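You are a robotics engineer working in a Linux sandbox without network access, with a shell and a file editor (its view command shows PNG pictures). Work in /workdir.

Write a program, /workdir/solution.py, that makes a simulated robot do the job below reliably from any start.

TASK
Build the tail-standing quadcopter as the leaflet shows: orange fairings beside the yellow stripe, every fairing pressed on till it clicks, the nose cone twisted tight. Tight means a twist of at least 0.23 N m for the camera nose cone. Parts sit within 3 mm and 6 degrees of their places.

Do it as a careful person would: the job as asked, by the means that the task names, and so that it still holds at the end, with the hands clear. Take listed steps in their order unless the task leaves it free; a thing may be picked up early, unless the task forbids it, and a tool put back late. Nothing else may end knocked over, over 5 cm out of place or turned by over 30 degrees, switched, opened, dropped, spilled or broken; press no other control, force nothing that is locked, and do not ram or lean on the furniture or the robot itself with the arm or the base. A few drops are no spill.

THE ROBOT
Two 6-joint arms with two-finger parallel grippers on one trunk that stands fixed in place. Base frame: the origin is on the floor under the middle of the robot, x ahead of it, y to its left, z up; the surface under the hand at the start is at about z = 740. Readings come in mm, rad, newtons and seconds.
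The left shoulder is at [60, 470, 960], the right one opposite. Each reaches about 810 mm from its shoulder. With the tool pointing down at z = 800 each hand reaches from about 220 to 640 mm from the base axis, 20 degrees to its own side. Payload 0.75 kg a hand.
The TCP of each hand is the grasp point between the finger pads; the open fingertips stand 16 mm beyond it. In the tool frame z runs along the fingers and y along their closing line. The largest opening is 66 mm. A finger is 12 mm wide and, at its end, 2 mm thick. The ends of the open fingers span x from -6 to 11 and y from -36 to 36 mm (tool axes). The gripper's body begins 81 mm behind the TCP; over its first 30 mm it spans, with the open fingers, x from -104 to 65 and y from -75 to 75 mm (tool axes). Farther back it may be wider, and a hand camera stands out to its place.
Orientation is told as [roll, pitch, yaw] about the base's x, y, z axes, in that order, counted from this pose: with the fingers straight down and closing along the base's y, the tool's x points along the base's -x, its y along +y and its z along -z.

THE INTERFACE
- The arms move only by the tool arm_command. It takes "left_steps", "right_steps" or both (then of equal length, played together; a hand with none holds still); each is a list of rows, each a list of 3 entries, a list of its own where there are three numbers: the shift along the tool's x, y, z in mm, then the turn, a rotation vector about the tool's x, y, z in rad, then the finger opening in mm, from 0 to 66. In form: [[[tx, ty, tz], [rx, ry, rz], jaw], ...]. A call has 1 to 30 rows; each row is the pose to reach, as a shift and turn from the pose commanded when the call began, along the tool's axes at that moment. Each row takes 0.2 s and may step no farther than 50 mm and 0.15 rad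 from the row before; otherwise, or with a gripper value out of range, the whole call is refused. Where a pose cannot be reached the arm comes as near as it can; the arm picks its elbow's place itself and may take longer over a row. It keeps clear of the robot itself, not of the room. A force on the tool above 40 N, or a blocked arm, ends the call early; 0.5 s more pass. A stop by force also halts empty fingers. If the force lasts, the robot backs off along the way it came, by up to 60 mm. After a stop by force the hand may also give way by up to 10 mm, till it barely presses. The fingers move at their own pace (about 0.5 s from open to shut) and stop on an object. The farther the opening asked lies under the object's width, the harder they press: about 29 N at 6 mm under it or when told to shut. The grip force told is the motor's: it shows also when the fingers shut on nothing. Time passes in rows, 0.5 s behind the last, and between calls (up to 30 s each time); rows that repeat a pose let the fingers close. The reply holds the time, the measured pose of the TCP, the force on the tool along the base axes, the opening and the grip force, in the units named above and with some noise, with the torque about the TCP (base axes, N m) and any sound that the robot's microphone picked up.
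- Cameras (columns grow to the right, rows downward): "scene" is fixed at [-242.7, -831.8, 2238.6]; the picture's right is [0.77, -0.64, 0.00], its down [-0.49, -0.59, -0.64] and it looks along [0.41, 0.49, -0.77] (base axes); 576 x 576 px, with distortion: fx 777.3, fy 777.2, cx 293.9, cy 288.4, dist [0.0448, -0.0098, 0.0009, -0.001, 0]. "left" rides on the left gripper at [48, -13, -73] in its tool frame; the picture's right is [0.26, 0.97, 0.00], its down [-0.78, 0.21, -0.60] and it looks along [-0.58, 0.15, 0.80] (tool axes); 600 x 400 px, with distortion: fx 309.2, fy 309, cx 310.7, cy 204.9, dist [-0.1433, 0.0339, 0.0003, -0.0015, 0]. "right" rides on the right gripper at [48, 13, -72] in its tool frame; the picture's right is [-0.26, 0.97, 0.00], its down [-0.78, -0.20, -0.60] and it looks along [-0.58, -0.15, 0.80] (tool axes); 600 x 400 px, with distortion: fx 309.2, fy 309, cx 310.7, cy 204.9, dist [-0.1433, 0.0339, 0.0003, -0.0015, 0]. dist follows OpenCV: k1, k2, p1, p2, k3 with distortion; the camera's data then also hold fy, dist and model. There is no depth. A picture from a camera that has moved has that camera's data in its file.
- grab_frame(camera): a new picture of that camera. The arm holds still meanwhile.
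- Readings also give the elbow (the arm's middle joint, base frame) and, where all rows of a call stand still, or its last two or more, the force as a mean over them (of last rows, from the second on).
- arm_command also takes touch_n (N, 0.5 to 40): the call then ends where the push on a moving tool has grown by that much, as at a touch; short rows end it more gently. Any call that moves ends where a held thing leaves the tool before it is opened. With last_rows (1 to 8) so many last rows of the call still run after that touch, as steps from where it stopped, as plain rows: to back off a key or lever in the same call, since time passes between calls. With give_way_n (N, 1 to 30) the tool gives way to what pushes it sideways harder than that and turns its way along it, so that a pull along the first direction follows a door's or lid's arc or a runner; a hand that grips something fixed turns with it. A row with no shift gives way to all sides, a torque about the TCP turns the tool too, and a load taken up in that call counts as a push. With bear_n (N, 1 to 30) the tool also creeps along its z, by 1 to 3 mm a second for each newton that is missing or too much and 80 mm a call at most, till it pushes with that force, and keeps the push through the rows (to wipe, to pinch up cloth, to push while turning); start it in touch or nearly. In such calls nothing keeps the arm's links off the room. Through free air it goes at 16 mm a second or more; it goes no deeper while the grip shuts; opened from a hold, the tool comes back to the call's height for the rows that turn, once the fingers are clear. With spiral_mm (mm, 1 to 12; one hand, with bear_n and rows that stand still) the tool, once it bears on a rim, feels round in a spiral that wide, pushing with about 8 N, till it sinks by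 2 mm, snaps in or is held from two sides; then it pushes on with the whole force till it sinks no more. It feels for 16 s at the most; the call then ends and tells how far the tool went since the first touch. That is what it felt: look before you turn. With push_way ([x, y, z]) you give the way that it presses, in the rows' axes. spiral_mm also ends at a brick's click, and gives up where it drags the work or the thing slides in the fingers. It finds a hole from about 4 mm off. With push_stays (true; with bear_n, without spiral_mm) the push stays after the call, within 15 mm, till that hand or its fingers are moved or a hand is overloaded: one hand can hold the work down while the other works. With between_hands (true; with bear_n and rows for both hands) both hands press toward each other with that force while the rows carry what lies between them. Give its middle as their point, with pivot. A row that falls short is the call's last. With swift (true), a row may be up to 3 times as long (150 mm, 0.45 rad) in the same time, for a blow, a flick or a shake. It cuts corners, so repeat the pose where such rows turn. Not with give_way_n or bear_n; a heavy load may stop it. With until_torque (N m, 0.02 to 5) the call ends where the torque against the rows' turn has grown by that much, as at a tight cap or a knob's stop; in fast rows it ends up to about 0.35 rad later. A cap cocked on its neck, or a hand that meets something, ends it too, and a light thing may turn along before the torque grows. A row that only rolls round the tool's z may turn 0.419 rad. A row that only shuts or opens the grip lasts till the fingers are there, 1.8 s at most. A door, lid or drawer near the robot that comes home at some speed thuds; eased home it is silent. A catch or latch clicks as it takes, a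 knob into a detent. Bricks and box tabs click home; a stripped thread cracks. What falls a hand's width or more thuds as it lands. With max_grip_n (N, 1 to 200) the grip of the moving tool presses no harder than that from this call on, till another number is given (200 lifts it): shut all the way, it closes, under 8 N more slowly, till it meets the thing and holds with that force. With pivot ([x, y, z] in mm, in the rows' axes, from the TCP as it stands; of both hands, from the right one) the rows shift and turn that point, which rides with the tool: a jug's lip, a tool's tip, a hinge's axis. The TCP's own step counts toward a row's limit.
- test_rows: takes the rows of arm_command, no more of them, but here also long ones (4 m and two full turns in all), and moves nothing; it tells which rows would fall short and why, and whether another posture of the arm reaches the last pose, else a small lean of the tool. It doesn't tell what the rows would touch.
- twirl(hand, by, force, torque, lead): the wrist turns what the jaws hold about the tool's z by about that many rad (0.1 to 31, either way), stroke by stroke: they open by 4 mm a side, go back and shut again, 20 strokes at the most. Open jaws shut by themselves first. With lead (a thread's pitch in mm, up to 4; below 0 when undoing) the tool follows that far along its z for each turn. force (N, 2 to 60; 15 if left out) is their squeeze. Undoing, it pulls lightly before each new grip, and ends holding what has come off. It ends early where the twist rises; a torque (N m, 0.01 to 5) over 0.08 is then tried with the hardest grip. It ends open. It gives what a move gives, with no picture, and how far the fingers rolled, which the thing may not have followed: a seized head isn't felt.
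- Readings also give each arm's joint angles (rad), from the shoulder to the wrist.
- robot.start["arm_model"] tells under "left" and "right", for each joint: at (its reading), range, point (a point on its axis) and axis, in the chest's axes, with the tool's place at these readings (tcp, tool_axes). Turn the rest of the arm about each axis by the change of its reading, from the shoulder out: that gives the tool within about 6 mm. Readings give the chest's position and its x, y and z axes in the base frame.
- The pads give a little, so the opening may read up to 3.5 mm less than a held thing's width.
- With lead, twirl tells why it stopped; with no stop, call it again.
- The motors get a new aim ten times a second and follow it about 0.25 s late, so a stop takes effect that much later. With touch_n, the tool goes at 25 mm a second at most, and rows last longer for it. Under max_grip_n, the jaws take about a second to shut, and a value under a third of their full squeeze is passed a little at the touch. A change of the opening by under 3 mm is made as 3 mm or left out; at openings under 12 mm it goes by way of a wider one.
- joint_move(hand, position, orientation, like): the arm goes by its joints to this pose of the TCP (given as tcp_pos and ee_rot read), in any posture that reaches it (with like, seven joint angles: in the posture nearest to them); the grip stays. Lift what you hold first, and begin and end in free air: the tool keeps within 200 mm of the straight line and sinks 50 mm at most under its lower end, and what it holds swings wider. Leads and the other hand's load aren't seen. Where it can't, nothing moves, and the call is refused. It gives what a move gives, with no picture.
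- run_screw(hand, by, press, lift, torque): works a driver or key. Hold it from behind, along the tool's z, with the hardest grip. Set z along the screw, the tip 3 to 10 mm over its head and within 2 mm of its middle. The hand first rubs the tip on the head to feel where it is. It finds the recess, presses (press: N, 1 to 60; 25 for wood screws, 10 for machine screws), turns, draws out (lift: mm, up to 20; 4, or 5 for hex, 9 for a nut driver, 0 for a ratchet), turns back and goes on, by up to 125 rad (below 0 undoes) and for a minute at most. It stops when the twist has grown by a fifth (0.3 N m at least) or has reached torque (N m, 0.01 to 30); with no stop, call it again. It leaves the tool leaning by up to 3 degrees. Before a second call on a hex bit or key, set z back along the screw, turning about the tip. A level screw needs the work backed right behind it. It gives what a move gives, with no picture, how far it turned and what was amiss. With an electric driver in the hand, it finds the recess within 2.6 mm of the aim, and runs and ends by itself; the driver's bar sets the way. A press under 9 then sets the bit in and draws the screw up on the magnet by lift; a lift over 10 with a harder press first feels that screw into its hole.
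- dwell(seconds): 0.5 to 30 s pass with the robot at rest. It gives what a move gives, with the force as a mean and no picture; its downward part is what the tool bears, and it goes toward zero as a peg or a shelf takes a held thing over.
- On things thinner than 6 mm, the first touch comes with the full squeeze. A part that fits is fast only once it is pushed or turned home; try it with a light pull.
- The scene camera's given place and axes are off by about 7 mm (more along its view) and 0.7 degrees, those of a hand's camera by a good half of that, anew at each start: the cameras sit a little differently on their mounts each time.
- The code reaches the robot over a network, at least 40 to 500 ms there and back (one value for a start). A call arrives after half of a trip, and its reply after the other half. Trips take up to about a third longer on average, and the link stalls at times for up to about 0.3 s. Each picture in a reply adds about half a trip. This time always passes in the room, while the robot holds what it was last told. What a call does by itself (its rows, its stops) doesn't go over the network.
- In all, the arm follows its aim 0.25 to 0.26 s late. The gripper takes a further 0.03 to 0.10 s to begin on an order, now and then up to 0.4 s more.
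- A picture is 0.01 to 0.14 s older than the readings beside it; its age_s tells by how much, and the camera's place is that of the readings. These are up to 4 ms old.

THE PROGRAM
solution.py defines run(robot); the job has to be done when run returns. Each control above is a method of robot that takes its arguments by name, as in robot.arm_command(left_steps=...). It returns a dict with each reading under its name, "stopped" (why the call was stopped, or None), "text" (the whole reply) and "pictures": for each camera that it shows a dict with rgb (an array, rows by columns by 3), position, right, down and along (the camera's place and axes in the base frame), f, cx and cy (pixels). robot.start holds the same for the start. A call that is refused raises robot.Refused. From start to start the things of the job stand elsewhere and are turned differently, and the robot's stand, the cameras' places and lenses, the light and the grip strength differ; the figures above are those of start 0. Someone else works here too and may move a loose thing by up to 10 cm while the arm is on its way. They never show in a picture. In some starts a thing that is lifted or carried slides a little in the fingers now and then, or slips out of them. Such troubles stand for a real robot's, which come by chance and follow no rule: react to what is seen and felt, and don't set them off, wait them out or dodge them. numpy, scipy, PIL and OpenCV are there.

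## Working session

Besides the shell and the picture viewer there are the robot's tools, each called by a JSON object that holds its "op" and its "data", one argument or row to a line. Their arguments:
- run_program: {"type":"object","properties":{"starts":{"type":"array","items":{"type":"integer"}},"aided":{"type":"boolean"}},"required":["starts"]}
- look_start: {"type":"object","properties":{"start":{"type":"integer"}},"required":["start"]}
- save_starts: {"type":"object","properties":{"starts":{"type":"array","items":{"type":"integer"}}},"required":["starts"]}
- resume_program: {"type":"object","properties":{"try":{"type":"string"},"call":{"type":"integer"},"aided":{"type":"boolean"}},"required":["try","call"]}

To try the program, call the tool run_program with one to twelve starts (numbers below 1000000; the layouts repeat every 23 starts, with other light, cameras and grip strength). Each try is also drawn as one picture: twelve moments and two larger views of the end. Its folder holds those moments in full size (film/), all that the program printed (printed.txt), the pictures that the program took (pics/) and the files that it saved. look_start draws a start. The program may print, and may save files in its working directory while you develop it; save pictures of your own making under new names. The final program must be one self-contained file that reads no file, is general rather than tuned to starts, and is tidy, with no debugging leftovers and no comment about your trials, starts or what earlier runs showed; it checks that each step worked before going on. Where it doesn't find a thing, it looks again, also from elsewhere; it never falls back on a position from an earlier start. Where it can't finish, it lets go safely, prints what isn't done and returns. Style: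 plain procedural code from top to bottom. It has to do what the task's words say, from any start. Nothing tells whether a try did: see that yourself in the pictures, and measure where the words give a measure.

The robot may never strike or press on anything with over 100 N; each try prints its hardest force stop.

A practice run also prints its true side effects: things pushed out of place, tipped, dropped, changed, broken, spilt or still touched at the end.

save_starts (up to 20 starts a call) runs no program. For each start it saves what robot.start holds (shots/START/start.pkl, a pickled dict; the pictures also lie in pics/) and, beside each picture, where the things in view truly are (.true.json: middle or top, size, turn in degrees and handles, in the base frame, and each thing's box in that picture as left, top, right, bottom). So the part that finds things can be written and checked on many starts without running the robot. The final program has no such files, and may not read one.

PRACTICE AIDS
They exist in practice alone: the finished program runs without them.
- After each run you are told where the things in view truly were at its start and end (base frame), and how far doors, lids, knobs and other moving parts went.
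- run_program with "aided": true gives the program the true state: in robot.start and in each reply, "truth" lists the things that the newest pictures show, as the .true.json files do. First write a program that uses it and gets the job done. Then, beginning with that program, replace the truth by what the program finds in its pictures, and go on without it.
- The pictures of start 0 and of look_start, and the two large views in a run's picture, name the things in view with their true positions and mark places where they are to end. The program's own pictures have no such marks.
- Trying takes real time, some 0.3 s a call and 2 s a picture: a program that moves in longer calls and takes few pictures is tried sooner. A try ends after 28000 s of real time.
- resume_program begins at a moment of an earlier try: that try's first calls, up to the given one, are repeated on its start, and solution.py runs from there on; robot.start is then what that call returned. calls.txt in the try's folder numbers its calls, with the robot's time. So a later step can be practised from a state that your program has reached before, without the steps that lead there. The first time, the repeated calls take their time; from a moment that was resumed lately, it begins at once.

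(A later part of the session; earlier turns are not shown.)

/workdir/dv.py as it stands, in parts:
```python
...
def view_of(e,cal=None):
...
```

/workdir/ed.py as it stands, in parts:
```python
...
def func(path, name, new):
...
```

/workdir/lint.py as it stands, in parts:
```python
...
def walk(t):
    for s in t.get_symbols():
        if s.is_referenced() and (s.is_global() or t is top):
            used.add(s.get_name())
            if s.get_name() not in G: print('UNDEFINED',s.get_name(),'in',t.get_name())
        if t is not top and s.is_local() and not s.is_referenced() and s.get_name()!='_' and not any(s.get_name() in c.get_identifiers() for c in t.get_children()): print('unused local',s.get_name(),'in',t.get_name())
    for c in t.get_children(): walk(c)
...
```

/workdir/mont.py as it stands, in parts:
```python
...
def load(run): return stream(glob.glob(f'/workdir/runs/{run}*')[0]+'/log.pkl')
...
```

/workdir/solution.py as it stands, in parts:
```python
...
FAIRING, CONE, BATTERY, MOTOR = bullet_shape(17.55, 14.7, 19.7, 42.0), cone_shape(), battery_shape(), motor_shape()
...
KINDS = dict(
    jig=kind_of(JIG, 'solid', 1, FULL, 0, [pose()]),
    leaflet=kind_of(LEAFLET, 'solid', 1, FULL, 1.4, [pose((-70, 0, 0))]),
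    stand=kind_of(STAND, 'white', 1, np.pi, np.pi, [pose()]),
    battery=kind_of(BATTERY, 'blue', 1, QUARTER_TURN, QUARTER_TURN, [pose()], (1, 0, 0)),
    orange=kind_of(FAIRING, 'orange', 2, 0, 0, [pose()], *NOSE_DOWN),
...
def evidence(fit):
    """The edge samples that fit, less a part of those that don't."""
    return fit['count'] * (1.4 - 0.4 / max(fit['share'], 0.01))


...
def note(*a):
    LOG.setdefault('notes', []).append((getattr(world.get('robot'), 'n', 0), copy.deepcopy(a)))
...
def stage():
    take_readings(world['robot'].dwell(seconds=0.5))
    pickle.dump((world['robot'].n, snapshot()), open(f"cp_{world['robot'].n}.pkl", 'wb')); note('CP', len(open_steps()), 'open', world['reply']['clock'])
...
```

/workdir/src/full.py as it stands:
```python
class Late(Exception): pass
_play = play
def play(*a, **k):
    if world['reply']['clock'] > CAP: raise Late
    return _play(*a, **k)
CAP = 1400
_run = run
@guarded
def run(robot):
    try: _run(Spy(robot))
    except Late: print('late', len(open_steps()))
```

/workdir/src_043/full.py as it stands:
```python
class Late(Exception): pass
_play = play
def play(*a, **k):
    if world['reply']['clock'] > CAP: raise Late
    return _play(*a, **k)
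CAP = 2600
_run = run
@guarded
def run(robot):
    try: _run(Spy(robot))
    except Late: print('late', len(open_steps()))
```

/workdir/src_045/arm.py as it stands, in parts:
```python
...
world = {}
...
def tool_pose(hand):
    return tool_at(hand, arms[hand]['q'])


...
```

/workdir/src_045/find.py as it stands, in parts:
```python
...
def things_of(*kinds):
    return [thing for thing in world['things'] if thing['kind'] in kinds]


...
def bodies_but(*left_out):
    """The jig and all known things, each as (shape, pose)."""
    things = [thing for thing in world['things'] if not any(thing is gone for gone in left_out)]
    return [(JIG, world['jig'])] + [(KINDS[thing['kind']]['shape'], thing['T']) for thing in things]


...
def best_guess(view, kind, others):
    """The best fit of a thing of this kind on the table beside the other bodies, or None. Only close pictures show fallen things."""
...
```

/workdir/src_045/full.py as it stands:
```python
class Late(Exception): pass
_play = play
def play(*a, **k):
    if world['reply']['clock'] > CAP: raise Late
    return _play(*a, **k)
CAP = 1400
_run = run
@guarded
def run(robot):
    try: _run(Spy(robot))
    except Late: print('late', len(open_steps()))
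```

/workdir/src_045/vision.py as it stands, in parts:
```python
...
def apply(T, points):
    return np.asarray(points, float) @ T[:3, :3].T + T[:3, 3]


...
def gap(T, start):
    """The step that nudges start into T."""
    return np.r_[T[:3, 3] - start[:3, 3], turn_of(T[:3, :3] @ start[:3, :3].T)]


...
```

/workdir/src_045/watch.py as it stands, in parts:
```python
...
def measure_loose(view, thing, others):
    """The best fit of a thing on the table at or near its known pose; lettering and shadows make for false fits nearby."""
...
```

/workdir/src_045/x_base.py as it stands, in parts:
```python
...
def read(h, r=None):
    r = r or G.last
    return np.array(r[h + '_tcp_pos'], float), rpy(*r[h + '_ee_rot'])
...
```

View /workdir/v/a.png

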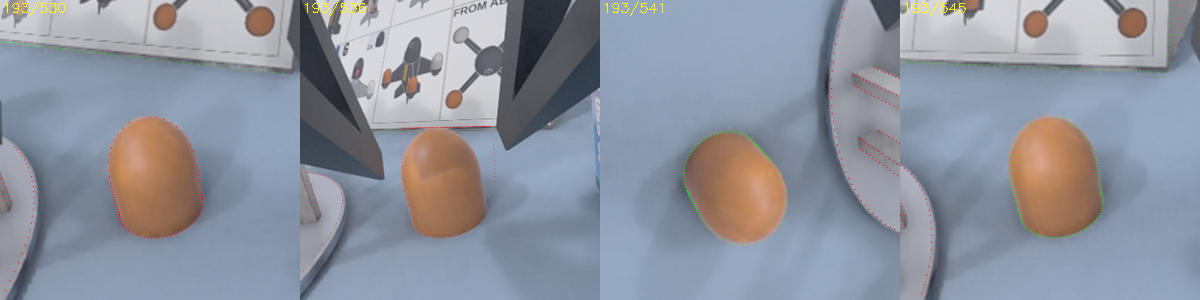

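```bash
cd /workdir; grep -l reconsidered runs/*/notes.txt | while read f; do grep reconsidered $f | sed "s|^|$(basename $(dirname $f)) |"; done | cut -c1-110; cat > q27.py <<'EOF'
from dv import *
import subprocess
for f in sorted(glob.glob('runs/0[34]*/notes.txt')):
    run=f.split('/')[1]
    for l in open(f):
        w=l.split()
        if w[1]=='reconsidered':
            e=[e for e in load(run) if e['n']==int(w[0])][0]; v=view_of(e)
            for t in world['things']: t.setdefault('faced',False)
            tip=apply(tool_pose(e['cam']),[0,0,60])
            t=min([t for t in things_of(w[2]) if t['seat'] is None],key=lambda t:np.linalg.norm(t['T'][:3,3]-tip))
            o=bodies_but(t); a=measure_loose(v,t,o); b=best_guess(v,w[2],o)
            print(run,w[0],w[2],'old z%.1f sh %.2f n %d col %.2f'%(a['T'][2,2],a['share'],a['count'],a['colour']), b and 'new z%.1f sh %.2f n %d col %.2f'%(b['T'][2,2],b['share'],b['count'],b['colour']))
EOF
python3 q27.py 2>&1 | tail -20
```

```text
034_start90 496 reconsidered battery [2.5 3.5 -2.4 -0.00 0.00 0.17]
035_start97 215 reconsidered battery [1.9 0.9 -1.2 -0.00 -0.00 0.11]
035_start99 199 reconsidered battery [2.3 4.1 -2.1 -0.00 0.00 0.11]
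036_start104 57 reconsidered battery [3.4 3.0 -2.2 0.00 -0.00 0.08]
036_start104 403 reconsidered white [3.4 10.2 40.7 -3.0 0.7 -0.4]
036_start104 408 reconsidered white [-3.6 -10.7 -41.2 -2.8 0.6 -0.23]
036_start107 550 reconsidered white [1.9 17.6 44.1 2.9 1.0 0.4]
036_start107 682 reconsidered battery [-2.5 9.5 -3.0 -0.00 0.00 0.21]
036_start110 111 reconsidered wing [0.01 -0.21 -0.18 0.00 0.00 0.11]
036_start113 569 reconsidered battery [5.0 4.5 -1.8 -0.00 -0.00 0.06]
036_start113 579 reconsidered battery [-0.6 2.1 -0.4 -0.00 0.00 0.3]
036_start113 595 reconsidered battery [8.6 5.6 -1.4 0.00 -0.00 -0.17]
042_start168 361 reconsidered white [-4.1 -23.9 18.7 -1.2 -1.4 -1.1]
043_start193 536 reconsidered orange [-3.2 -13.1 44.0 0.7 -2.8 -0.02]
044_start209 144 reconsidered cone [-0.10 0.5 -0.06 -0.02 -0.00 -0.00]
034_start90 496 battery old z1.0 sh 0.86 n 249 col 0.75 new z1.0 sh 0.80 n 233 col 0.75
035_start97 215 battery old z1.0 sh 0.72 n 208 col 0.72 new z1.0 sh 0.71 n 206 col 0.72
035_start99 199 battery old z1.0 sh 0.71 n 186 col 0.71 new z1.0 sh 0.70 n 185 col 0.71
036_start104 57 battery old z1.0 sh 0.82 n 239 col 0.76 new z1.0 sh 0.77 n 224 col 0.76
036_start104 403 white old z1.0 sh 0.62 n 54 col 1.00 new z-1.0 sh 0.59 n 97 col 0.95
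036_start104 408 white old z-0.9 sh 0.33 n 55 col 0.91 new z1.0 sh 0.92 n 67 col 1.00
036_start107 550 white old z1.0 sh 0.80 n 70 col 0.99 new z-1.0 sh 0.78 n 120 col 0.87
036_start107 682 battery old z1.0 sh 0.81 n 235 col 0.69 new z1.0 sh 0.79 n 231 col 0.69
036_start110 111 wing old z1.0 sh 0.55 n 198 col 0.96 new z1.0 sh 0.54 n 196 col 0.96
036_start113 569 battery old z1.0 sh 0.85 n 248 col 0.68 new z1.0 sh 0.59 n 171 col 0.70
036_start113 579 battery old z1.0 sh 0.75 n 188 col 0.69 new z1.0 sh 0.75 n 188 col 0.69
036_start113 595 battery old z1.0 sh 0.81 n 235 col 0.66 new z1.0 sh 0.67 n 195 col 0.71
042_start168 361 white old z1.0 sh 0.37 n 31 col 1.00 new z-0.1 sh 0.50 n 39 col 0.97
043_start193 536 orange old z1.0 sh 0.86 n 75 col 1.00 new z-1.0 sh 0.76 n 119 col 0.87
044_start209 144 cone old z-0.1 sh 0.52 n 155 col 1.00 new z-0.1 sh 0.72 n 212 col 1.00
```

```bash
cd /workdir; cat > t_ed.py <<'EOF'
from ed import *
func('watch.py', 'reconsider', '''
def reconsider(view, thing):
    """A thing whose edges fit poorly may have fallen over, and a fallen fairing is much like a standing one:
    take the pose that fits clearly better, if there is one."""
    old = thing['fit']
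    doubtful = old['share'] < 0.6 or KINDS[thing['kind']]['shape'] is FAIRING
    fit = best_guess(view, thing['kind'], bodies_but(thing)) if doubtful else None
    if fit and np.linalg.norm((fit['T'] - thing['T'])[:2, 3]) < 90 and evidence(fit) > 1.25 * evidence(old) + 10:
        if fit['share'] + fit['colour'] > old['share'] + old['colour'] - 0.05:
            note('reconsidered', thing['kind'], gap(fit['T'], thing['T']))
            thing.update(T=fit['T'], fit=fit)
''')
EOF
python3 t_ed.py; cat > fin.py <<'EOF'
# builds the final solution.py: the source files without note()/stage() lines
import ast, sys
src = ''.join(open('/workdir/src/%s.py' % f).read() for f in 'head vision parts arm calib hand find plan watch task'.split())
lines = src.split('\n'); drop = set()
for node in ast.walk(ast.parse(src)):
    if isinstance(node, ast.Expr) and isinstance(node.value, ast.Call) and getattr(node.value.func, 'id', '') in ('note', 'stage'):
        drop |= set(range(node.lineno - 1, node.end_lineno))
out = '\n'.join(l for k, l in enumerate(lines) if k not in drop)
tree = ast.parse(out)
open(sys.argv[1] if len(sys.argv) > 1 else '/workdir/solution.py', 'w').write(out)
for f in ast.walk(tree):
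    if isinstance(f, ast.FunctionDef):
        st = {n.id for n in ast.walk(f) if isinstance(n, ast.Name) and isinstance(n.ctx, ast.Store)} | {a.arg for a in f.args.args}
        ld = {n.id for n in ast.walk(f) if isinstance(n, ast.Name) and isinstance(n.ctx, ast.Load)}
        if st - ld - {'_'}: print('unused in', f.name, st - ld - {'_'})
used = {n.id for n in ast.walk(tree) if isinstance(n, ast.Name) and isinstance(n.ctx, ast.Load)}
top = {n.name for n in tree.body if isinstance(n, ast.FunctionDef)} | {t.id for n in tree.body if isinstance(n, ast.Assign) for t in ast.walk(n) if isinstance(t, ast.Name) and isinstance(t.ctx, ast.Store)}
top |= {(a.asname or a.name) for n in tree.body if isinstance(n, (ast.Import, ast.ImportFrom)) for a in n.names}
print('unused top', top - used - {'run'})
print('lines', out.count('\n'), 'longest', max(map(len, out.split('\n'))), 'over 140:', sum(len(l) > 140 for l in out.split('\n')))
EOF
python3 fin.py /tmp/final.py; awk 'length>140 {print FNR": "length}' /tmp/final.py; cat src/head.py src/vision.py
```

```text
unused top set()
lines 2504 longest 154 over 140: 4
899: 141
1327: 143
1485: 141
1704: 154
import itertools

import cv2
import numpy as np
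from scipy.spatial import ConvexHull
from scipy.spatial.distance import cdist
from scipy.spatial.transform import Rotation

# ---------------------------------------------------------------- poses

def turn(vector):
    return cv2.Rodrigues(np.array(vector, float))[0]


def turn_of(R):
    return Rotation.from_matrix(R).as_rotvec()


def Rx(a):
    return turn([a, 0, 0])


def Ry(a):
    return turn([0, a, 0])


def Rz(a):
    return turn([0, 0, a])


def pose(p=(0, 0, 0), R=np.eye(3)):
    T = np.eye(4)
    T[:3, :3] = R
    T[:3, 3] = p
    return T


def inv(T):
    return pose(-T[:3, :3].T @ T[:3, 3], T[:3, :3].T)


def apply(T, points):
    return np.asarray(points, float) @ T[:3, :3].T + T[:3, 3]


def nudged(T, step):
    """T shifted by step[:3] and turned about its own origin by step[3:], both in base axes."""
    return pose(T[:3, 3] + step[:3], turn(step[3:]) @ T[:3, :3])


def gap(T, start):
    """The step that nudges start into T."""
    return np.r_[T[:3, 3] - start[:3, 3], turn_of(T[:3, :3] @ start[:3, :3].T)]


def raised(T, height):
    return pose((0, 0, height)) @ T


def turned(T, angle, point=(0, 0, 0)):
    """T turned about the vertical through a point of its own."""
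    place = apply(T, point)
    return pose(place, Rz(angle)) @ pose(-place) @ T


def bearing(vector):
    return np.arctan2(vector[1], vector[0])


def levelled(T):
    return pose(T[:3, 3], Rz(bearing(T[:3, 0])))


def unit(v):
    return v / np.maximum(np.linalg.norm(v, axis=-1, keepdims=True), 1e-12)


# ---------------------------------------------------------------- shapes

def new_shape():
    """Edge samples with their tangents, smooth outlines, and convex hulls that hide what lies behind."""
    return dict(points=np.zeros((0, 3)), tangents=np.zeros((0, 3)), lathes=[], lofts=[], hulls=[])


def add_lines(shape, corners, T=np.eye(4), closed=False, step=1.5):
    corners = apply(T, corners)
    ends = np.roll(corners, -1, 0) if closed else corners[1:]
    for a, b in zip(corners, ends):
        n = max(1, int(np.linalg.norm(b - a) / step + 0.137))
        share = (np.arange(n) + 1.0) / (n + 1)
        shape['points'] = np.vstack([shape['points'], a + share[:, None] * (b - a)])
        shape['tangents'] = np.vstack([shape['tangents'], np.tile(unit(b - a), (n, 1))])


def add_arc(shape, radius, z, T=np.eye(4), start=0.0, end=2 * np.pi, step=1.5):
    n = max(8, int(radius * (end - start) / step + 0.137))
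    a = start + (np.arange(n) + 0.5) / n * (end - start)
    shape['points'] = np.vstack([shape['points'], apply(T, np.c_[radius * np.cos(a), radius * np.sin(a), z + 0 * a])])
    shape['tangents'] = np.vstack([shape['tangents'], np.c_[-np.sin(a), np.cos(a), 0 * a] @ T[:3, :3].T])


def add_hull(shape, corners, T=np.eye(4)):
    corners = apply(T, corners)
    planes = ConvexHull(corners).equations
    planes = planes[np.unique(planes.round(3), axis=0, return_index=True)[1]]
    middle = corners.mean(0)
    shape['hulls'].append((planes, middle, np.linalg.norm(corners - middle, axis=1).max(), corners))


def add_box(shape, x, y, z, T=np.eye(4), step=1.5, foot=True):
    ring = [(x[0], y[0]), (x[1], y[0]), (x[1], y[1]), (x[0], y[1])]
    for level in z if foot else z[1:]:
        add_lines(shape, [(a, b, level) for a, b in ring], T, True, step)
    for a, b in ring:
        add_lines(shape, [(a, b, z[0]), (a, b, z[1])], T, step=step)
    add_hull(shape, [(a, b, level) for a, b in ring for level in z], T)


def add_lathe(shape, profile, T=np.eye(4), step=1.5):
    """A convex body of revolution about z; profile lists (radius, z) from the bottom up."""
    profile = np.array(profile, float)
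    rows = []
    for a, b in zip(profile, profile[1:]):
        n = max(1, int(np.linalg.norm(b - a) / step + 0.137))
        normal = unit(np.array([b[1] - a[1], a[0] - b[0]]))
        rows += [np.r_[a + (k + 0.5) / n * (b - a), normal] for k in range(n)]
    shape['lathes'].append((np.array(rows), T))
    coarse = profile[np.unique(np.linspace(0, len(profile) - 1, 6).round().astype(int))]
    a = np.arange(16) * np.pi / 8
    add_hull(shape, np.vstack([np.c_[r * np.cos(a), r * np.sin(a), z + 0 * a] for r, z in coarse]), T)


def add_loft(shape, first, second):
    """A convex body ruled between two closed curves with equally many points."""
    shape['lofts'].append((first, second))
    add_hull(shape, np.vstack([first[::4], second[::4]]))


def middle_of(shape):
    return np.mean([hull[1] for hull in shape['hulls']], 0)


def edges_seen_from(shape, eye):
    """All edge samples of a shape, with the outlines of its smooth parts as they appear from eye."""
    points, tangents = [shape['points']], [shape['tangents']]
    for rows, T in shape['lathes']:
        local = apply(inv(T), eye)
        r, z, nr, nz = rows.T
        cosine = (nr * r + nz * (z - local[2])) / np.maximum(nr * np.hypot(*local[:2]), 1e-9)
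        for side in (-1, 1):
            a = np.arctan2(local[1], local[0]) + side * np.arccos(np.clip(cosine, -1, 1))
            P = np.c_[r * np.cos(a), r * np.sin(a), z]
            tangent = unit(np.cross(np.c_[nr * np.cos(a), nr * np.sin(a), nz], P - local))
            points.append(apply(T, P))
            tangents.append(tangent @ T[:3, :3].T * (np.abs(cosine) < 1)[:, None])
    for first, second in shape['lofts']:
        normals = np.cross(np.roll(first, -1, 0) - first, second - first)
        front = ((first - eye) * normals).sum(1) > 0
        share = np.linspace(0.03, 0.97, 36)[:, None]
        for k in (np.argmax(front & ~np.roll(front, 1)), np.argmax(~front & np.roll(front, 1))):
            points.append(first[k] + share * (second[k] - first[k]))
            tangents.append(np.tile(unit(second[k] - first[k]), (len(share), 1)))
    return np.vstack(points), np.vstack(tangents)


def hidden(points, eye, bodies, swell=-0.25):
    """Which of the points cannot be seen from eye for the bodies, each a (shape, pose)."""
    out = np.zeros(len(points), bool)
    for shape, T in bodies:
        back = inv(T)
        start = apply(back, eye)
        rays = apply(back, points) - start
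        length = np.linalg.norm(rays, axis=1)
        for planes, middle, radius, _ in shape['hulls']:
            along = np.clip(rays @ (middle - start) / length ** 2, 0, 1)
            miss = np.linalg.norm(start + along[:, None] * rays - middle, axis=1)
            near = np.flatnonzero(~out & (miss < radius + max(swell, 0)))
            if len(near) == 0:
                continue
            slope = rays[near] @ planes[:, :3].T
            cross = (swell - planes[:, :3] @ start - planes[:, 3]) / np.where(np.abs(slope) < 1e-9, 1e-9, slope)
            enter = np.where(slope <= -1e-9, cross, 0).max(1)
            leave = np.where(slope > -1e-9, cross, 1).min(1)
            out[near[enter < np.minimum(leave, 1)]] = True
    return out


# ---------------------------------------------------------------- cameras

def project(lens, X):
    """Pixels of points given in a camera's frame."""
    z = np.maximum(X[..., 2], 1.0)
    x, y = np.clip(X[..., 0] / z, -2, 2), np.clip(X[..., 1] / z, -2, 2)
    k1, k2, p1, p2, k3 = lens['dist']
    r2 = x * x + y * y
    radial = 1 + r2 * (k1 + r2 * (k2 + r2 * k3))
    u = x * radial + 2 * p1 * x * y + p2 * (r2 + 2 * x * x)
    v = y * radial + p1 * (r2 + 2 * y * y) + 2 * p2 * x * y
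    return np.stack([lens['f'] * u + lens['cx'], lens['fy'] * v + lens['cy']], -1)


def rays_of(lens, pixels):
    K = np.array([[lens['f'], 0, lens['cx']], [0, lens['fy'], lens['cy']], [0, 0, 1]])
    xy = cv2.undistortPoints(np.asarray(pixels, float).reshape(-1, 1, 2), K, np.asarray(lens['dist'], float))[:, 0]
    return np.c_[xy, np.ones(len(xy))]


def make_view(picture):
    """A picture prepared for measuring, with the camera's pose as it is told."""
    axes = np.column_stack([picture['right'], picture['down'], picture['along']])
    told = pose(picture['position'], Rotation.from_matrix(axes).as_matrix())
    lens = dict(f=picture['f'], fy=picture.get('fy', picture['f']), cx=picture['cx'], cy=picture['cy'],
                dist=np.asarray(picture.get('dist', np.zeros(5)), float))
    rgb = np.asarray(picture['rgb']).astype(np.float32)
    return dict(rgb=rgb, tone=cv2.GaussianBlur(rgb, (0, 0), 0.6), lens=lens, told=told, T=told.copy(),
                free=np.ones(rgb.shape[:2], bool))


def pixels_of(view, points):
    return project(view['lens'], apply(inv(view['T']), points))


def in_picture(view, pixels, margin=3):
    height, width = view['free'].shape
    u, v = pixels[..., 0], pixels[..., 1]
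    inside = (u > margin) & (u < width - 1 - margin) & (v > margin) & (v < height - 1 - margin)
    return inside & view['free'][np.clip(v, 0, height - 1).round().astype(int), np.clip(u, 0, width - 1).round().astype(int)]


def sample(image, pixels):
    grid = pixels.astype(np.float32)
    return cv2.remap(image, grid[..., 0], grid[..., 1], cv2.INTER_LINEAR, borderMode=cv2.BORDER_REPLICATE)


def outlines(view, shape, T):
    """The polygons in the picture that a body's hulls cover."""
    polygons = []
    for _, middle, radius, corners in shape['hulls']:
        to_camera = inv(view['T']) @ T
        if len(corners) <= 24 and radius > 0.15 * np.linalg.norm(apply(to_camera, middle)):
            share = np.linspace(0, 0.5, 7)[:, None, None, None]
            corners = (corners * share + corners[:, None] * (1 - share)).reshape(-1, 3)
        X = apply(to_camera, corners)
        X = X[X[:, 2] > 0.45 * np.hypot(X[:, 0], X[:, 1])]
        if len(X) > 2:
            polygons.append(cv2.convexHull(project(view['lens'], X).astype(np.float32))[:, 0])
    return polygons


def filled(polygons, size):
    mask = np.zeros(size, np.uint8)
    for polygon in polygons:
        cv2.fillConvexPoly(mask, np.round(16 * polygon).astype(np.int32), 1, shift=4)
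    return mask


def cover(view, bodies):
    return filled([polygon for shape, T in bodies for polygon in outlines(view, shape, T)], view['free'].shape)


def visible_edges(view, shape, T, bodies):
    """Edge samples of one body that this view should show: indices, points, pixels and normals in the picture."""
    eye = view['T'][:3, 3]
    points, tangents = edges_seen_from(shape, apply(inv(T), eye))
    to_camera = inv(view['T']) @ T
    X = apply(to_camera, points)
    pixels = project(view['lens'], X)
    along = project(view['lens'], X + 0.1 * tangents @ to_camera[:3, :3].T) - pixels
    speed = np.linalg.norm(along, axis=1) * np.linalg.norm(X, axis=1) / (0.1 * view['lens']['f'])
    keep = np.flatnonzero((X[:, 2] > 15) & (speed > 0.2) & in_picture(view, pixels))
    keep = keep[~hidden(apply(T, points[keep]), eye, bodies)]
    return keep, points[keep], pixels[keep], unit(along[keep, ::-1] * [1, -1])


def edge_strength(view, pixels, normals, reach):
    """Contrast across each edge sample, at half-pixel offsets along its normal."""
    offsets = np.arange(-2 * reach - 4, 2 * reach + 5) * 0.5
    line = pixels[:, None] + offsets[None, :, None] * normals[:, None]
    side = normals[:, None, ::-1] * [1, -1]
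    tone = sum(sample(view['tone'], line + k * side) for k in (-1.2, 0, 1.2)) / 3
    change = np.linalg.norm(tone[:, 3:] - tone[:, :-3], axis=2) / np.sqrt(3)
    level = (tone[:, 3:] + tone[:, :-3]).mean(2) / 2
    return (offsets[3:] + offsets[:-3]) / 2, change, level


def find_edges(view, pixels, normals, reach):
    """Offset to the likeliest edge within reach pixels of each sample, and how much to trust it."""
    offsets, change, level = edge_strength(view, pixels, normals, int(np.ceil(reach)))
    middle = change[:, 1:-1]
    clear = np.clip((middle - 1.0) / (4 + 0.06 * level[:, 1:-1]), 0, None)
    peak = (middle >= change[:, :-2]) & (middle > change[:, 2:])
    worth = peak * clear / (1 + 0.5 * clear) * np.exp(-(offsets[1:-1] / reach) ** 2)
    k = worth.argmax(1)
    n = np.arange(len(k))
    a, b, c = change[n, k], change[n, k + 1], change[n, k + 2]
    offset = offsets[k + 1] + 0.5 * np.clip(0.5 * (a - c) / np.minimum(a - 2 * b + c, -1e-6), -0.5, 0.5)
    return offset, np.minimum(clear[n, k], 1) ** 2 * (worth[n, k] > 0)


def pixel_slopes(view, points, normals):
    """How far each point moves along its normal in the picture per mm along the base axes."""
    base = pixels_of(view, points)
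    return np.stack([((pixels_of(view, points + 0.01 * axis) - base) * normals).sum(1) / 0.01 for axis in np.eye(3)], 1)


def edge_maps(view, blur):
    """Edge contrast for eight directions of the normal, saturated so that faint edges count too."""
    if blur not in view:
        tone = cv2.GaussianBlur(view['rgb'], (0, 0), 1.0)
        gx, gy = (cv2.Sobel(tone, cv2.CV_32F, *d, scale=0.125) for d in ((1, 0), (0, 1)))
        xx, xy, yy = (gx * gx).mean(2), (gx * gy).mean(2), (gy * gy).mean(2)
        size = np.sqrt(xx + yy)
        clear = np.clip((size - 0.6) / (1.5 + 0.025 * tone.mean(2)), 0, 1) * view['free']
        angle = 0.5 * np.arctan2(2 * xy, xx - yy)
        maps = [(clear * np.cos(angle - k * np.pi / 8) ** 12).astype(np.float32) for k in range(8)]
        view[blur] = np.array([cv2.GaussianBlur(m, (0, 0), blur) - cv2.GaussianBlur(m, (0, 0), 3 * blur + 3) for m in maps])
    return view[blur]


def edge_score(view, pixels, normals, blur):
    """Mean edge response for sets of samples; the last axis but one runs over the samples."""
    maps = edge_maps(view, blur)
    way = np.round(np.arctan2(normals[..., 1], normals[..., 0]) * 8 / np.pi).astype(int) % 8
    u = np.clip(pixels[..., 0] + 0.5, 0, maps.shape[2] - 1).astype(int)
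    v = np.clip(pixels[..., 1] + 0.5, 0, maps.shape[1] - 1).astype(int)
    return (maps[way, v, u] * in_picture(view, pixels, 1)).mean(-1)


def scan(view, shape, poses, shifts, others):
    """The few poses, each moved by the best of the shifts, that lay a body's edges best on those of the picture."""
    trials = []
    for T in poses:
        _, points, _, normals = visible_edges(view, shape, T, [(shape, T)] + others)
        if len(points) > 20:
            every = len(points) // 120 + 1
            score = edge_score(view, pixels_of(view, apply(T, points[::every]) + shifts[:, None]), normals[::every], 2.0)
            trials.append((score.max(), pose(shifts[score.argmax()]) @ T))
    return [T for _, T in sorted(trials, key=lambda trial: -trial[0])[:8]]


def edge_terms(view, shape, T, bodies, reach):
    """For one body in one view: offsets of the edges found, their weights, and their slopes by a nudge of the body."""
    _, points, pixels, normals = visible_edges(view, shape, T, bodies)
    if len(points) < 6:
        return np.zeros((0, 6)), np.zeros(0), np.zeros(0)
    offsets, weights = find_edges(view, pixels, normals, reach)
    points = apply(T, points)
    slopes = pixel_slopes(view, points, normals)
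    return np.c_[slopes, np.cross(points - T[:3, 3], slopes)], offsets, weights


def match(view, shape, T, spread, others=(), reaches=(5, 4, 3, 2, 1.5), guess=None):
    """The pose that lays a body's edges on those of the picture, what they tell of it, and the share that fits.

    spread is the covariance of the nudge that may lead from the guess to the true pose."""
    guess = T if guess is None else guess
    belief = np.linalg.inv(spread)
    for reach in reaches:
        J, offsets, weights = edge_terms(view, shape, T, [(shape, T)] + list(others), reach)
        step, misfit, known = np.zeros(6), offsets, np.zeros((6, 6))
        for k in range(5):
            width = max(0.6, reach / (1 + 0.7 * k))
            trust = weights / (1 + (misfit / width) ** 2) ** 2 / width ** 2
            known = J.T @ (J * trust[:, None])
            step = np.linalg.solve(known + belief, J.T @ (trust * offsets) - belief @ gap(T, guess))
            misfit = offsets - J @ step
        T = nudged(T, step)
    good = (weights * (np.abs(misfit) < 0.7)).sum()
    return dict(T=T, known=known, share=good / max(len(weights), 1), count=good)


def spread_of(shift, angle):
    return np.diag(np.r_[np.ones(3) * shift, np.ones(3) * angle] ** 2)
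```

```bash
cd /workdir; cat src/parts.py src/calib.py
```

```text
# ---------------------------------------------------------------- the parts, in mm

FUSELAGE_TOP, SHOULDER_RING, SLOT_FLOOR, BAY_FLOOR, RAIL_PLACE = 137.0, 131.0, 66.0, 81.0, 17.88
RING_PLACE, RING_HEIGHT, FLANGE_TOP, MOTOR_FOOT = 72.1, 11.9, 5.37, -22.4
STAND_HEIGHT, STAND_SEATS = 38.0, (-81, -27, 27, 81)
DIAGONALS = np.pi / 4 + np.arange(4) * np.pi / 2
LENS = pose((-19.9, 0, 62.35), Ry(-1.19))


def fuselage_shape():
    """The origin is on the table under its axis and the stripe faces -x."""
    shape = new_shape()
    add_hull(shape, [(26 * np.cos(a), 26 * np.sin(a), z) for a in np.arange(8) * np.pi / 4 for z in (6, 66)])
    add_lathe(shape, [(27.9, 66.2), (27.9, SHOULDER_RING)])
    add_lathe(shape, [(24.63, SHOULDER_RING), (24.63, FUSELAGE_TOP)])
    neck, head = 2.85, 5.89
    mouth, flank = np.sqrt(24.63 ** 2 - neck ** 2), np.sqrt(27.9 ** 2 - neck ** 2)
    half_slot = [(mouth, neck), (22.43, neck), (22.43, head), (17.6, head)]
    for angle in DIAGONALS:
        T = pose(R=Rz(angle))
        add_lines(shape, [(x, y, FUSELAGE_TOP) for x, y in half_slot] + [(x, -y, FUSELAGE_TOP) for x, y in half_slot[::-1]], T, step=1.2)
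        add_lines(shape, [(14.05, -14.05, FUSELAGE_TOP), (14.05, 14.05, FUSELAGE_TOP)], T)
        for side in (-1, 1):
            add_lines(shape, [(flank, neck * side, SHOULDER_RING), (flank, neck * side, SLOT_FLOOR + 1)], T)
        for radius, z in ((24.63, FUSELAGE_TOP), (27.9, SHOULDER_RING)):
            add_arc(shape, radius, z, T, np.arcsin(neck / radius), np.pi / 2 - np.arcsin(neck / radius))
    add_lines(shape, [(-27.44, y, z) for y, z in ((-6.44, 71.1), (6.44, 71.1), (6.44, 126.6), (-6.44, 126.6))], closed=True)
    return shape


def jig_shape():
    """The fuselage with the plate and the posts around it."""
    shape = fuselage_shape()
    add_arc(shape, 106.95, 6.1, step=4)
    add_hull(shape, [(106 * np.cos(a), 106 * np.sin(a), z) for a in np.arange(20) * np.pi / 10 for z in (0, 6)])
    for angle in DIAGONALS:
        for side in (-1, 1):
            add_box(shape, (84.23, 95.67), sorted((13.04 * side, 18.52 * side)), (6.1, 65.5), pose(R=Rz(angle)), 2.5, foot=False)
        add_arc(shape, 1.48, 8.1, pose(Rz(angle - np.pi / 4) @ [91.85, 0, 0]))
    return shape


def wing_shape():
    """The origin is under the back of the rail and x runs toward the ring."""
    shape = new_shape()
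    head, neck, height = 5.58, 2.63, 64.0
    half_rail = [(10.63, neck), (4.26, neck), (4.26, head), (0, head)]
    add_lines(shape, [(x, y, height) for x, y in half_rail] + [(x, -y, height) for x, y in half_rail[::-1]], step=1.2)
    for x, y in itertools.product((0, 4.26), (-head, head)):
        add_lines(shape, [(x, y, 4), (x, y, height)])
    toe = [(x, y, 0) for x in (0.85, 3.4) for y in (-3.35, 3.35)]
    add_lines(shape, [(0, -head, 4), toe[0], toe[1], (0, head, 4)], step=1.2)
    add_hull(shape, toe + list(itertools.product((0, 4.26), (-head, head), (4, height))))
    add_hull(shape, list(itertools.product((4.26, 10.63), (-neck, neck), (0, height))))
    a = np.arange(128) * np.pi / 64
    up, across = np.cos(a), np.sin(a) * (1 - 0.06 * np.cos(a) + 0.46 * np.cos(a) ** 2)
    root = np.c_[10.63 + 0 * a, 6.41 * across, 32.2 * (1 + up)]
    tip = np.c_[53.82 + 0 * a, 6.0 * across, 17.3 * (1 + up)]
    add_loft(shape, root, tip)
    add_lines(shape, root[::2], closed=True, step=9)
    add_lines(shape, tip[::3], closed=True, step=9)
    T = pose((RING_PLACE, 0, 0))
    add_lathe(shape, [(17.48, 0), (17.48, RING_HEIGHT)], T)
    for radius, z in ((17.48, 0), (17.48, RING_HEIGHT), (11.77, RING_HEIGHT)):
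        add_arc(shape, radius, z, T)
    return shape


def bullet_shape(radius, bore, shoulder, height):
    shape = new_shape()
    a = np.linspace(0, np.pi / 2, 14)[:-1]
    add_lathe(shape, [(radius, 0)] + list(zip(radius * np.cos(a) ** 1.1, shoulder + (height - shoulder) * np.sin(a))) + [(0.01, height)])
    add_arc(shape, radius, 0)
    add_arc(shape, bore, 0)
    return shape


def cone_shape():
    """The lens looks toward -x."""
    shape = bullet_shape(27.7, 25.1, 30.7, 76.1)
    add_arc(shape, 7.72, 0, LENS)
    add_arc(shape, 4.73, 0, LENS)
    add_lathe(shape, [(7.72, -4), (7.72, 0)], LENS)
    return shape


def battery_shape():
    shape = new_shape()
    add_box(shape, (-13.65, 13.65), (-13.65, 13.65), (0, 73.6))
    add_lines(shape, [(-13.65, -13.65, 6.2), (13.65, -13.65, 6.2), (13.65, 13.65, 6.2), (-13.65, 13.65, 6.2)], closed=True)
    return shape


def motor_shape():
    """The origin is in the plane on which the flange rests."""
    shape = new_shape()
    add_lathe(shape, [(14.2, 0), (14.2, 4.57), (13.4, FLANGE_TOP)])
    add_lathe(shape, [(6.98, FLANGE_TOP), (6.98, 17.0), (6.18, 17.8)])
    for radius, z in ((14.2, 0), (14.2, 4.57), (6.98, FLANGE_TOP), (6.98, 17.0)):
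        add_arc(shape, radius, z)
    add_lathe(shape, [(11.0, MOTOR_FOOT), (11.0, 0)])
    add_lathe(shape, [(2.5, -31), (2.5, MOTOR_FOOT)])
    add_arc(shape, 11.0, MOTOR_FOOT)
    add_arc(shape, 11.0, -14.06)
    return shape


def stand_shape():
    shape = new_shape()
    add_box(shape, (-109.8, 109.8), (-23.9, 23.9), (33, STAND_HEIGHT), step=3)
    for ends in ((-109.6, -102), (102, 109.6)):
        add_box(shape, ends, (-30, 30), (0, 33), step=3)
    return shape


def leaflet_shape():
    """The origin is under the middle of the sheet's lower edge, and the sheet leans back toward x."""
    shape = new_shape()
    sheet = [(0, -210, 1), (0, 210, 1), (139, 210, 264), (139, -210, 264)]
    add_lines(shape, sheet, closed=True, step=6)
    add_hull(shape, sheet + [(x + 4, y, z - 1) for x, y, z in sheet])
    add_hull(shape, [(x, y, z) for y in (-150, 150) for x, z in ((6, 0), (193, 0), (100, 175))])
    return shape


FUSELAGE, JIG, WING = fuselage_shape(), jig_shape(), wing_shape()
FAIRING, CONE, BATTERY, MOTOR = bullet_shape(17.55, 14.7, 19.7, 42.0), cone_shape(), battery_shape(), motor_shape()
STAND, LEAFLET = stand_shape(), leaflet_shape()


# ---------------------------------------------------------------- looking, and learning the arms' errors

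def look(camera):
    """A new picture, with the camera put where all that has been learned says that it is."""
    view = make_view(world['robot'].grab_frame(camera=camera)['pictures'][camera])
    world['pictures'] += 1
    view.update(camera=camera, number=world['pictures'])
    if camera in HANDS:
        view['q'] = arms[camera]['q'].copy()
        view['T'] = tool_pose(camera) @ camera_mount(camera)
        view['free'] = finger_free(camera, view)
    else:
        view['T'][:3, 3] += world['jig'][:3, 3] - world['first_jig'][:3, 3]
    for hand in HANDS:
        if arms[hand]['held']:
            arms[hand]['held']['T'] = tool_pose(hand) @ arms[hand]['held']['grip']
    return view


def jig_spread(hand, q):
    """Covariance of the jig's pose as this arm's camera will find it."""
    J = sighting_slopes(hand, q)
    return J @ world['spread'] @ J.T + spread_of(0.4, 0.003)


def sighting_slopes(hand, q):
    J = np.zeros((6, 40))
    J[:, 18 * HANDS.index(hand):][:, :18] = camera_slopes(hand, q, world['jig'][:3, 3])
    J[:, 36:] = -np.eye(6)[:, [0, 1, 2, 5]]
    return J


def calibrate():
    """Fit the errors of both arms and the jig's place to all sightings of the jig."""
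    prior = np.diag(1 / np.r_[ARM_ERRORS, ARM_ERRORS, 30, 30, 3, 0.2] ** 2)
    before = world['jig']
    for _ in range(3):
        x = np.r_[arms['left']['errors'], arms['right']['errors'], gap(world['jig'], world['first_jig'])[[0, 1, 2, 5]]]
        known, pull = prior.copy(), -prior @ x
        for hand, q, seen, weight in world['sightings']:
            misfit = gap(tool_at(hand, q) @ camera_mount(hand) @ seen, world['jig'])
            J = sighting_slopes(hand, q)
            trust = weight / (1 + misfit @ weight @ misfit / 60) if len(world['sightings']) > 10 else weight
            known += J.T @ trust @ J
            pull -= J.T @ trust @ misfit
        world['spread'] = np.linalg.inv(known)
        x = x + world['spread'] @ pull
        arms['left']['errors'], arms['right']['errors'] = x[:18], x[18:36]
        world['jig'] = nudged(world['first_jig'], np.r_[x[36:39], 0, 0, x[39]])
    for thing in world['things']:
        thing['T'] = pose((world['jig'] - before)[:3, 3]) @ thing['T']


def likely_poses(view, shape, T, spread, count):
    """Poses drawn from the spread around T and slid across the picture to where the edges fit best."""
    _, points, _, normals = visible_edges(view, shape, T, [(shape, T)])
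    pick = np.linspace(0, len(points) - 1, min(len(points), 200)).astype(int)
    points, normals = points[pick], normals[pick]
    middle = apply(T, points.mean(0))
    depth = apply(inv(view['T']), middle)[2]
    steps = np.arange(-10, 11, 2.5)
    shifts = np.stack(np.meshgrid(steps, steps), -1).reshape(-1, 1, 2)
    trials = []
    for step in np.random.default_rng(len(world['sightings'])).multivariate_normal(np.zeros(6), spread, count):
        score = edge_score(view, pixels_of(view, apply(nudged(T, step), points)) + shifts, normals, 2.5)
        step[:3] += view['T'][:3, :2] @ shifts[score.argmax(), 0] * depth / view['lens']['f']
        trials.append((score.max(), nudged(T, step)))
    return [T for _, T in sorted(trials, key=lambda trial: -trial[0])[:5]]


def sight_jig(view):
    """Find the jig in a hand camera's picture and learn from it. Tells whether it was seen well."""
    hand, jig = view['camera'], world['jig']
    spread = jig_spread(hand, view['q'])
    doubt = np.sqrt(np.trace(spread[:3, :3]))
    starts = [jig] + (likely_poses(view, JIG, jig, 1.5 * spread, int(min(150 * doubt, 4000))) if doubt > 3 else [])
    fit = max((match(view, JIG, T, 4 * spread, (), (6, 5, 4, 3, 2, 1.5), jig) for T in starts), key=lambda fit: fit['count'])
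    note('jig', hand, doubt, fit['share'], fit['count'])
    if fit['share'] < 0.55 or fit['count'] < 150:
        return False
    top = np.eye(6)
    top[:3, 3:] = np.cross([0, 0, 110], np.eye(3)).T
    noise = 6 * np.linalg.inv(fit['known'] + np.linalg.inv(spread_of(20, 0.2))) + top @ spread_of(0.2, 0.0008) @ top.T
    seen = inv(view['T']) @ fit['T']
    world['sightings'].append((hand, view['q'], seen, np.linalg.inv(noise)))
    calibrate()
    view['T'] = world['jig'] @ inv(seen)
    return True


def viewpoint(hand, target, heading, dip, distance, roll=0.0):
    """Tool pose from which the hand's camera looks at the target along the heading, dipping by this angle."""
    axes = Rz(heading) @ Ry(np.pi / 2 + dip) @ Rz(np.pi / 2 + roll)
    camera = pose(target - distance * axes[:, 2], axes @ Rx(-0.2))
    return camera @ inv(camera_mount(hand))
```

```bash
cd /workdir; awk 'length>140 {print FNR": "$0}' /tmp/final.py; sed -i 's/^CAP = .*/CAP = 2600/' src/full.py; ./mk.sh dbg.py full.py; python3 lint.py | grep -v "unused local"
```

```text
899:                       + [(-83, y, -115, 32) for y in (-8, 8)] + [(-45, 0, -118, 22), (-8, 0, -125, 34), (-5, 0, -160, 38), (0, 0, -200, 42)])
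1327:     room = (np.minimum(gaps(balls, solids), balls[:, 2] - balls[:, 3] - world['jig'][2, 3] + 0.2 * MARGINS) + slack + world['slack']) / MARGINS
1485:         move = cheapest_move([move, plan_stopover(thing, picking, dict.fromkeys(holds_for(kind, 'lying', (56, 56)), 4.0), flattest, future)])
1704:         best = max([best] + [measure(view, kind, start, others, 1.5, 0, 1.0) for start in scan(view, MOTOR, [T], shifts_within(8), others)], key=evidence)
unused: ['D', 'checkpoint', 'finger_shape', 'os', 'restore', 'sys', 'tag', 'truth']
```

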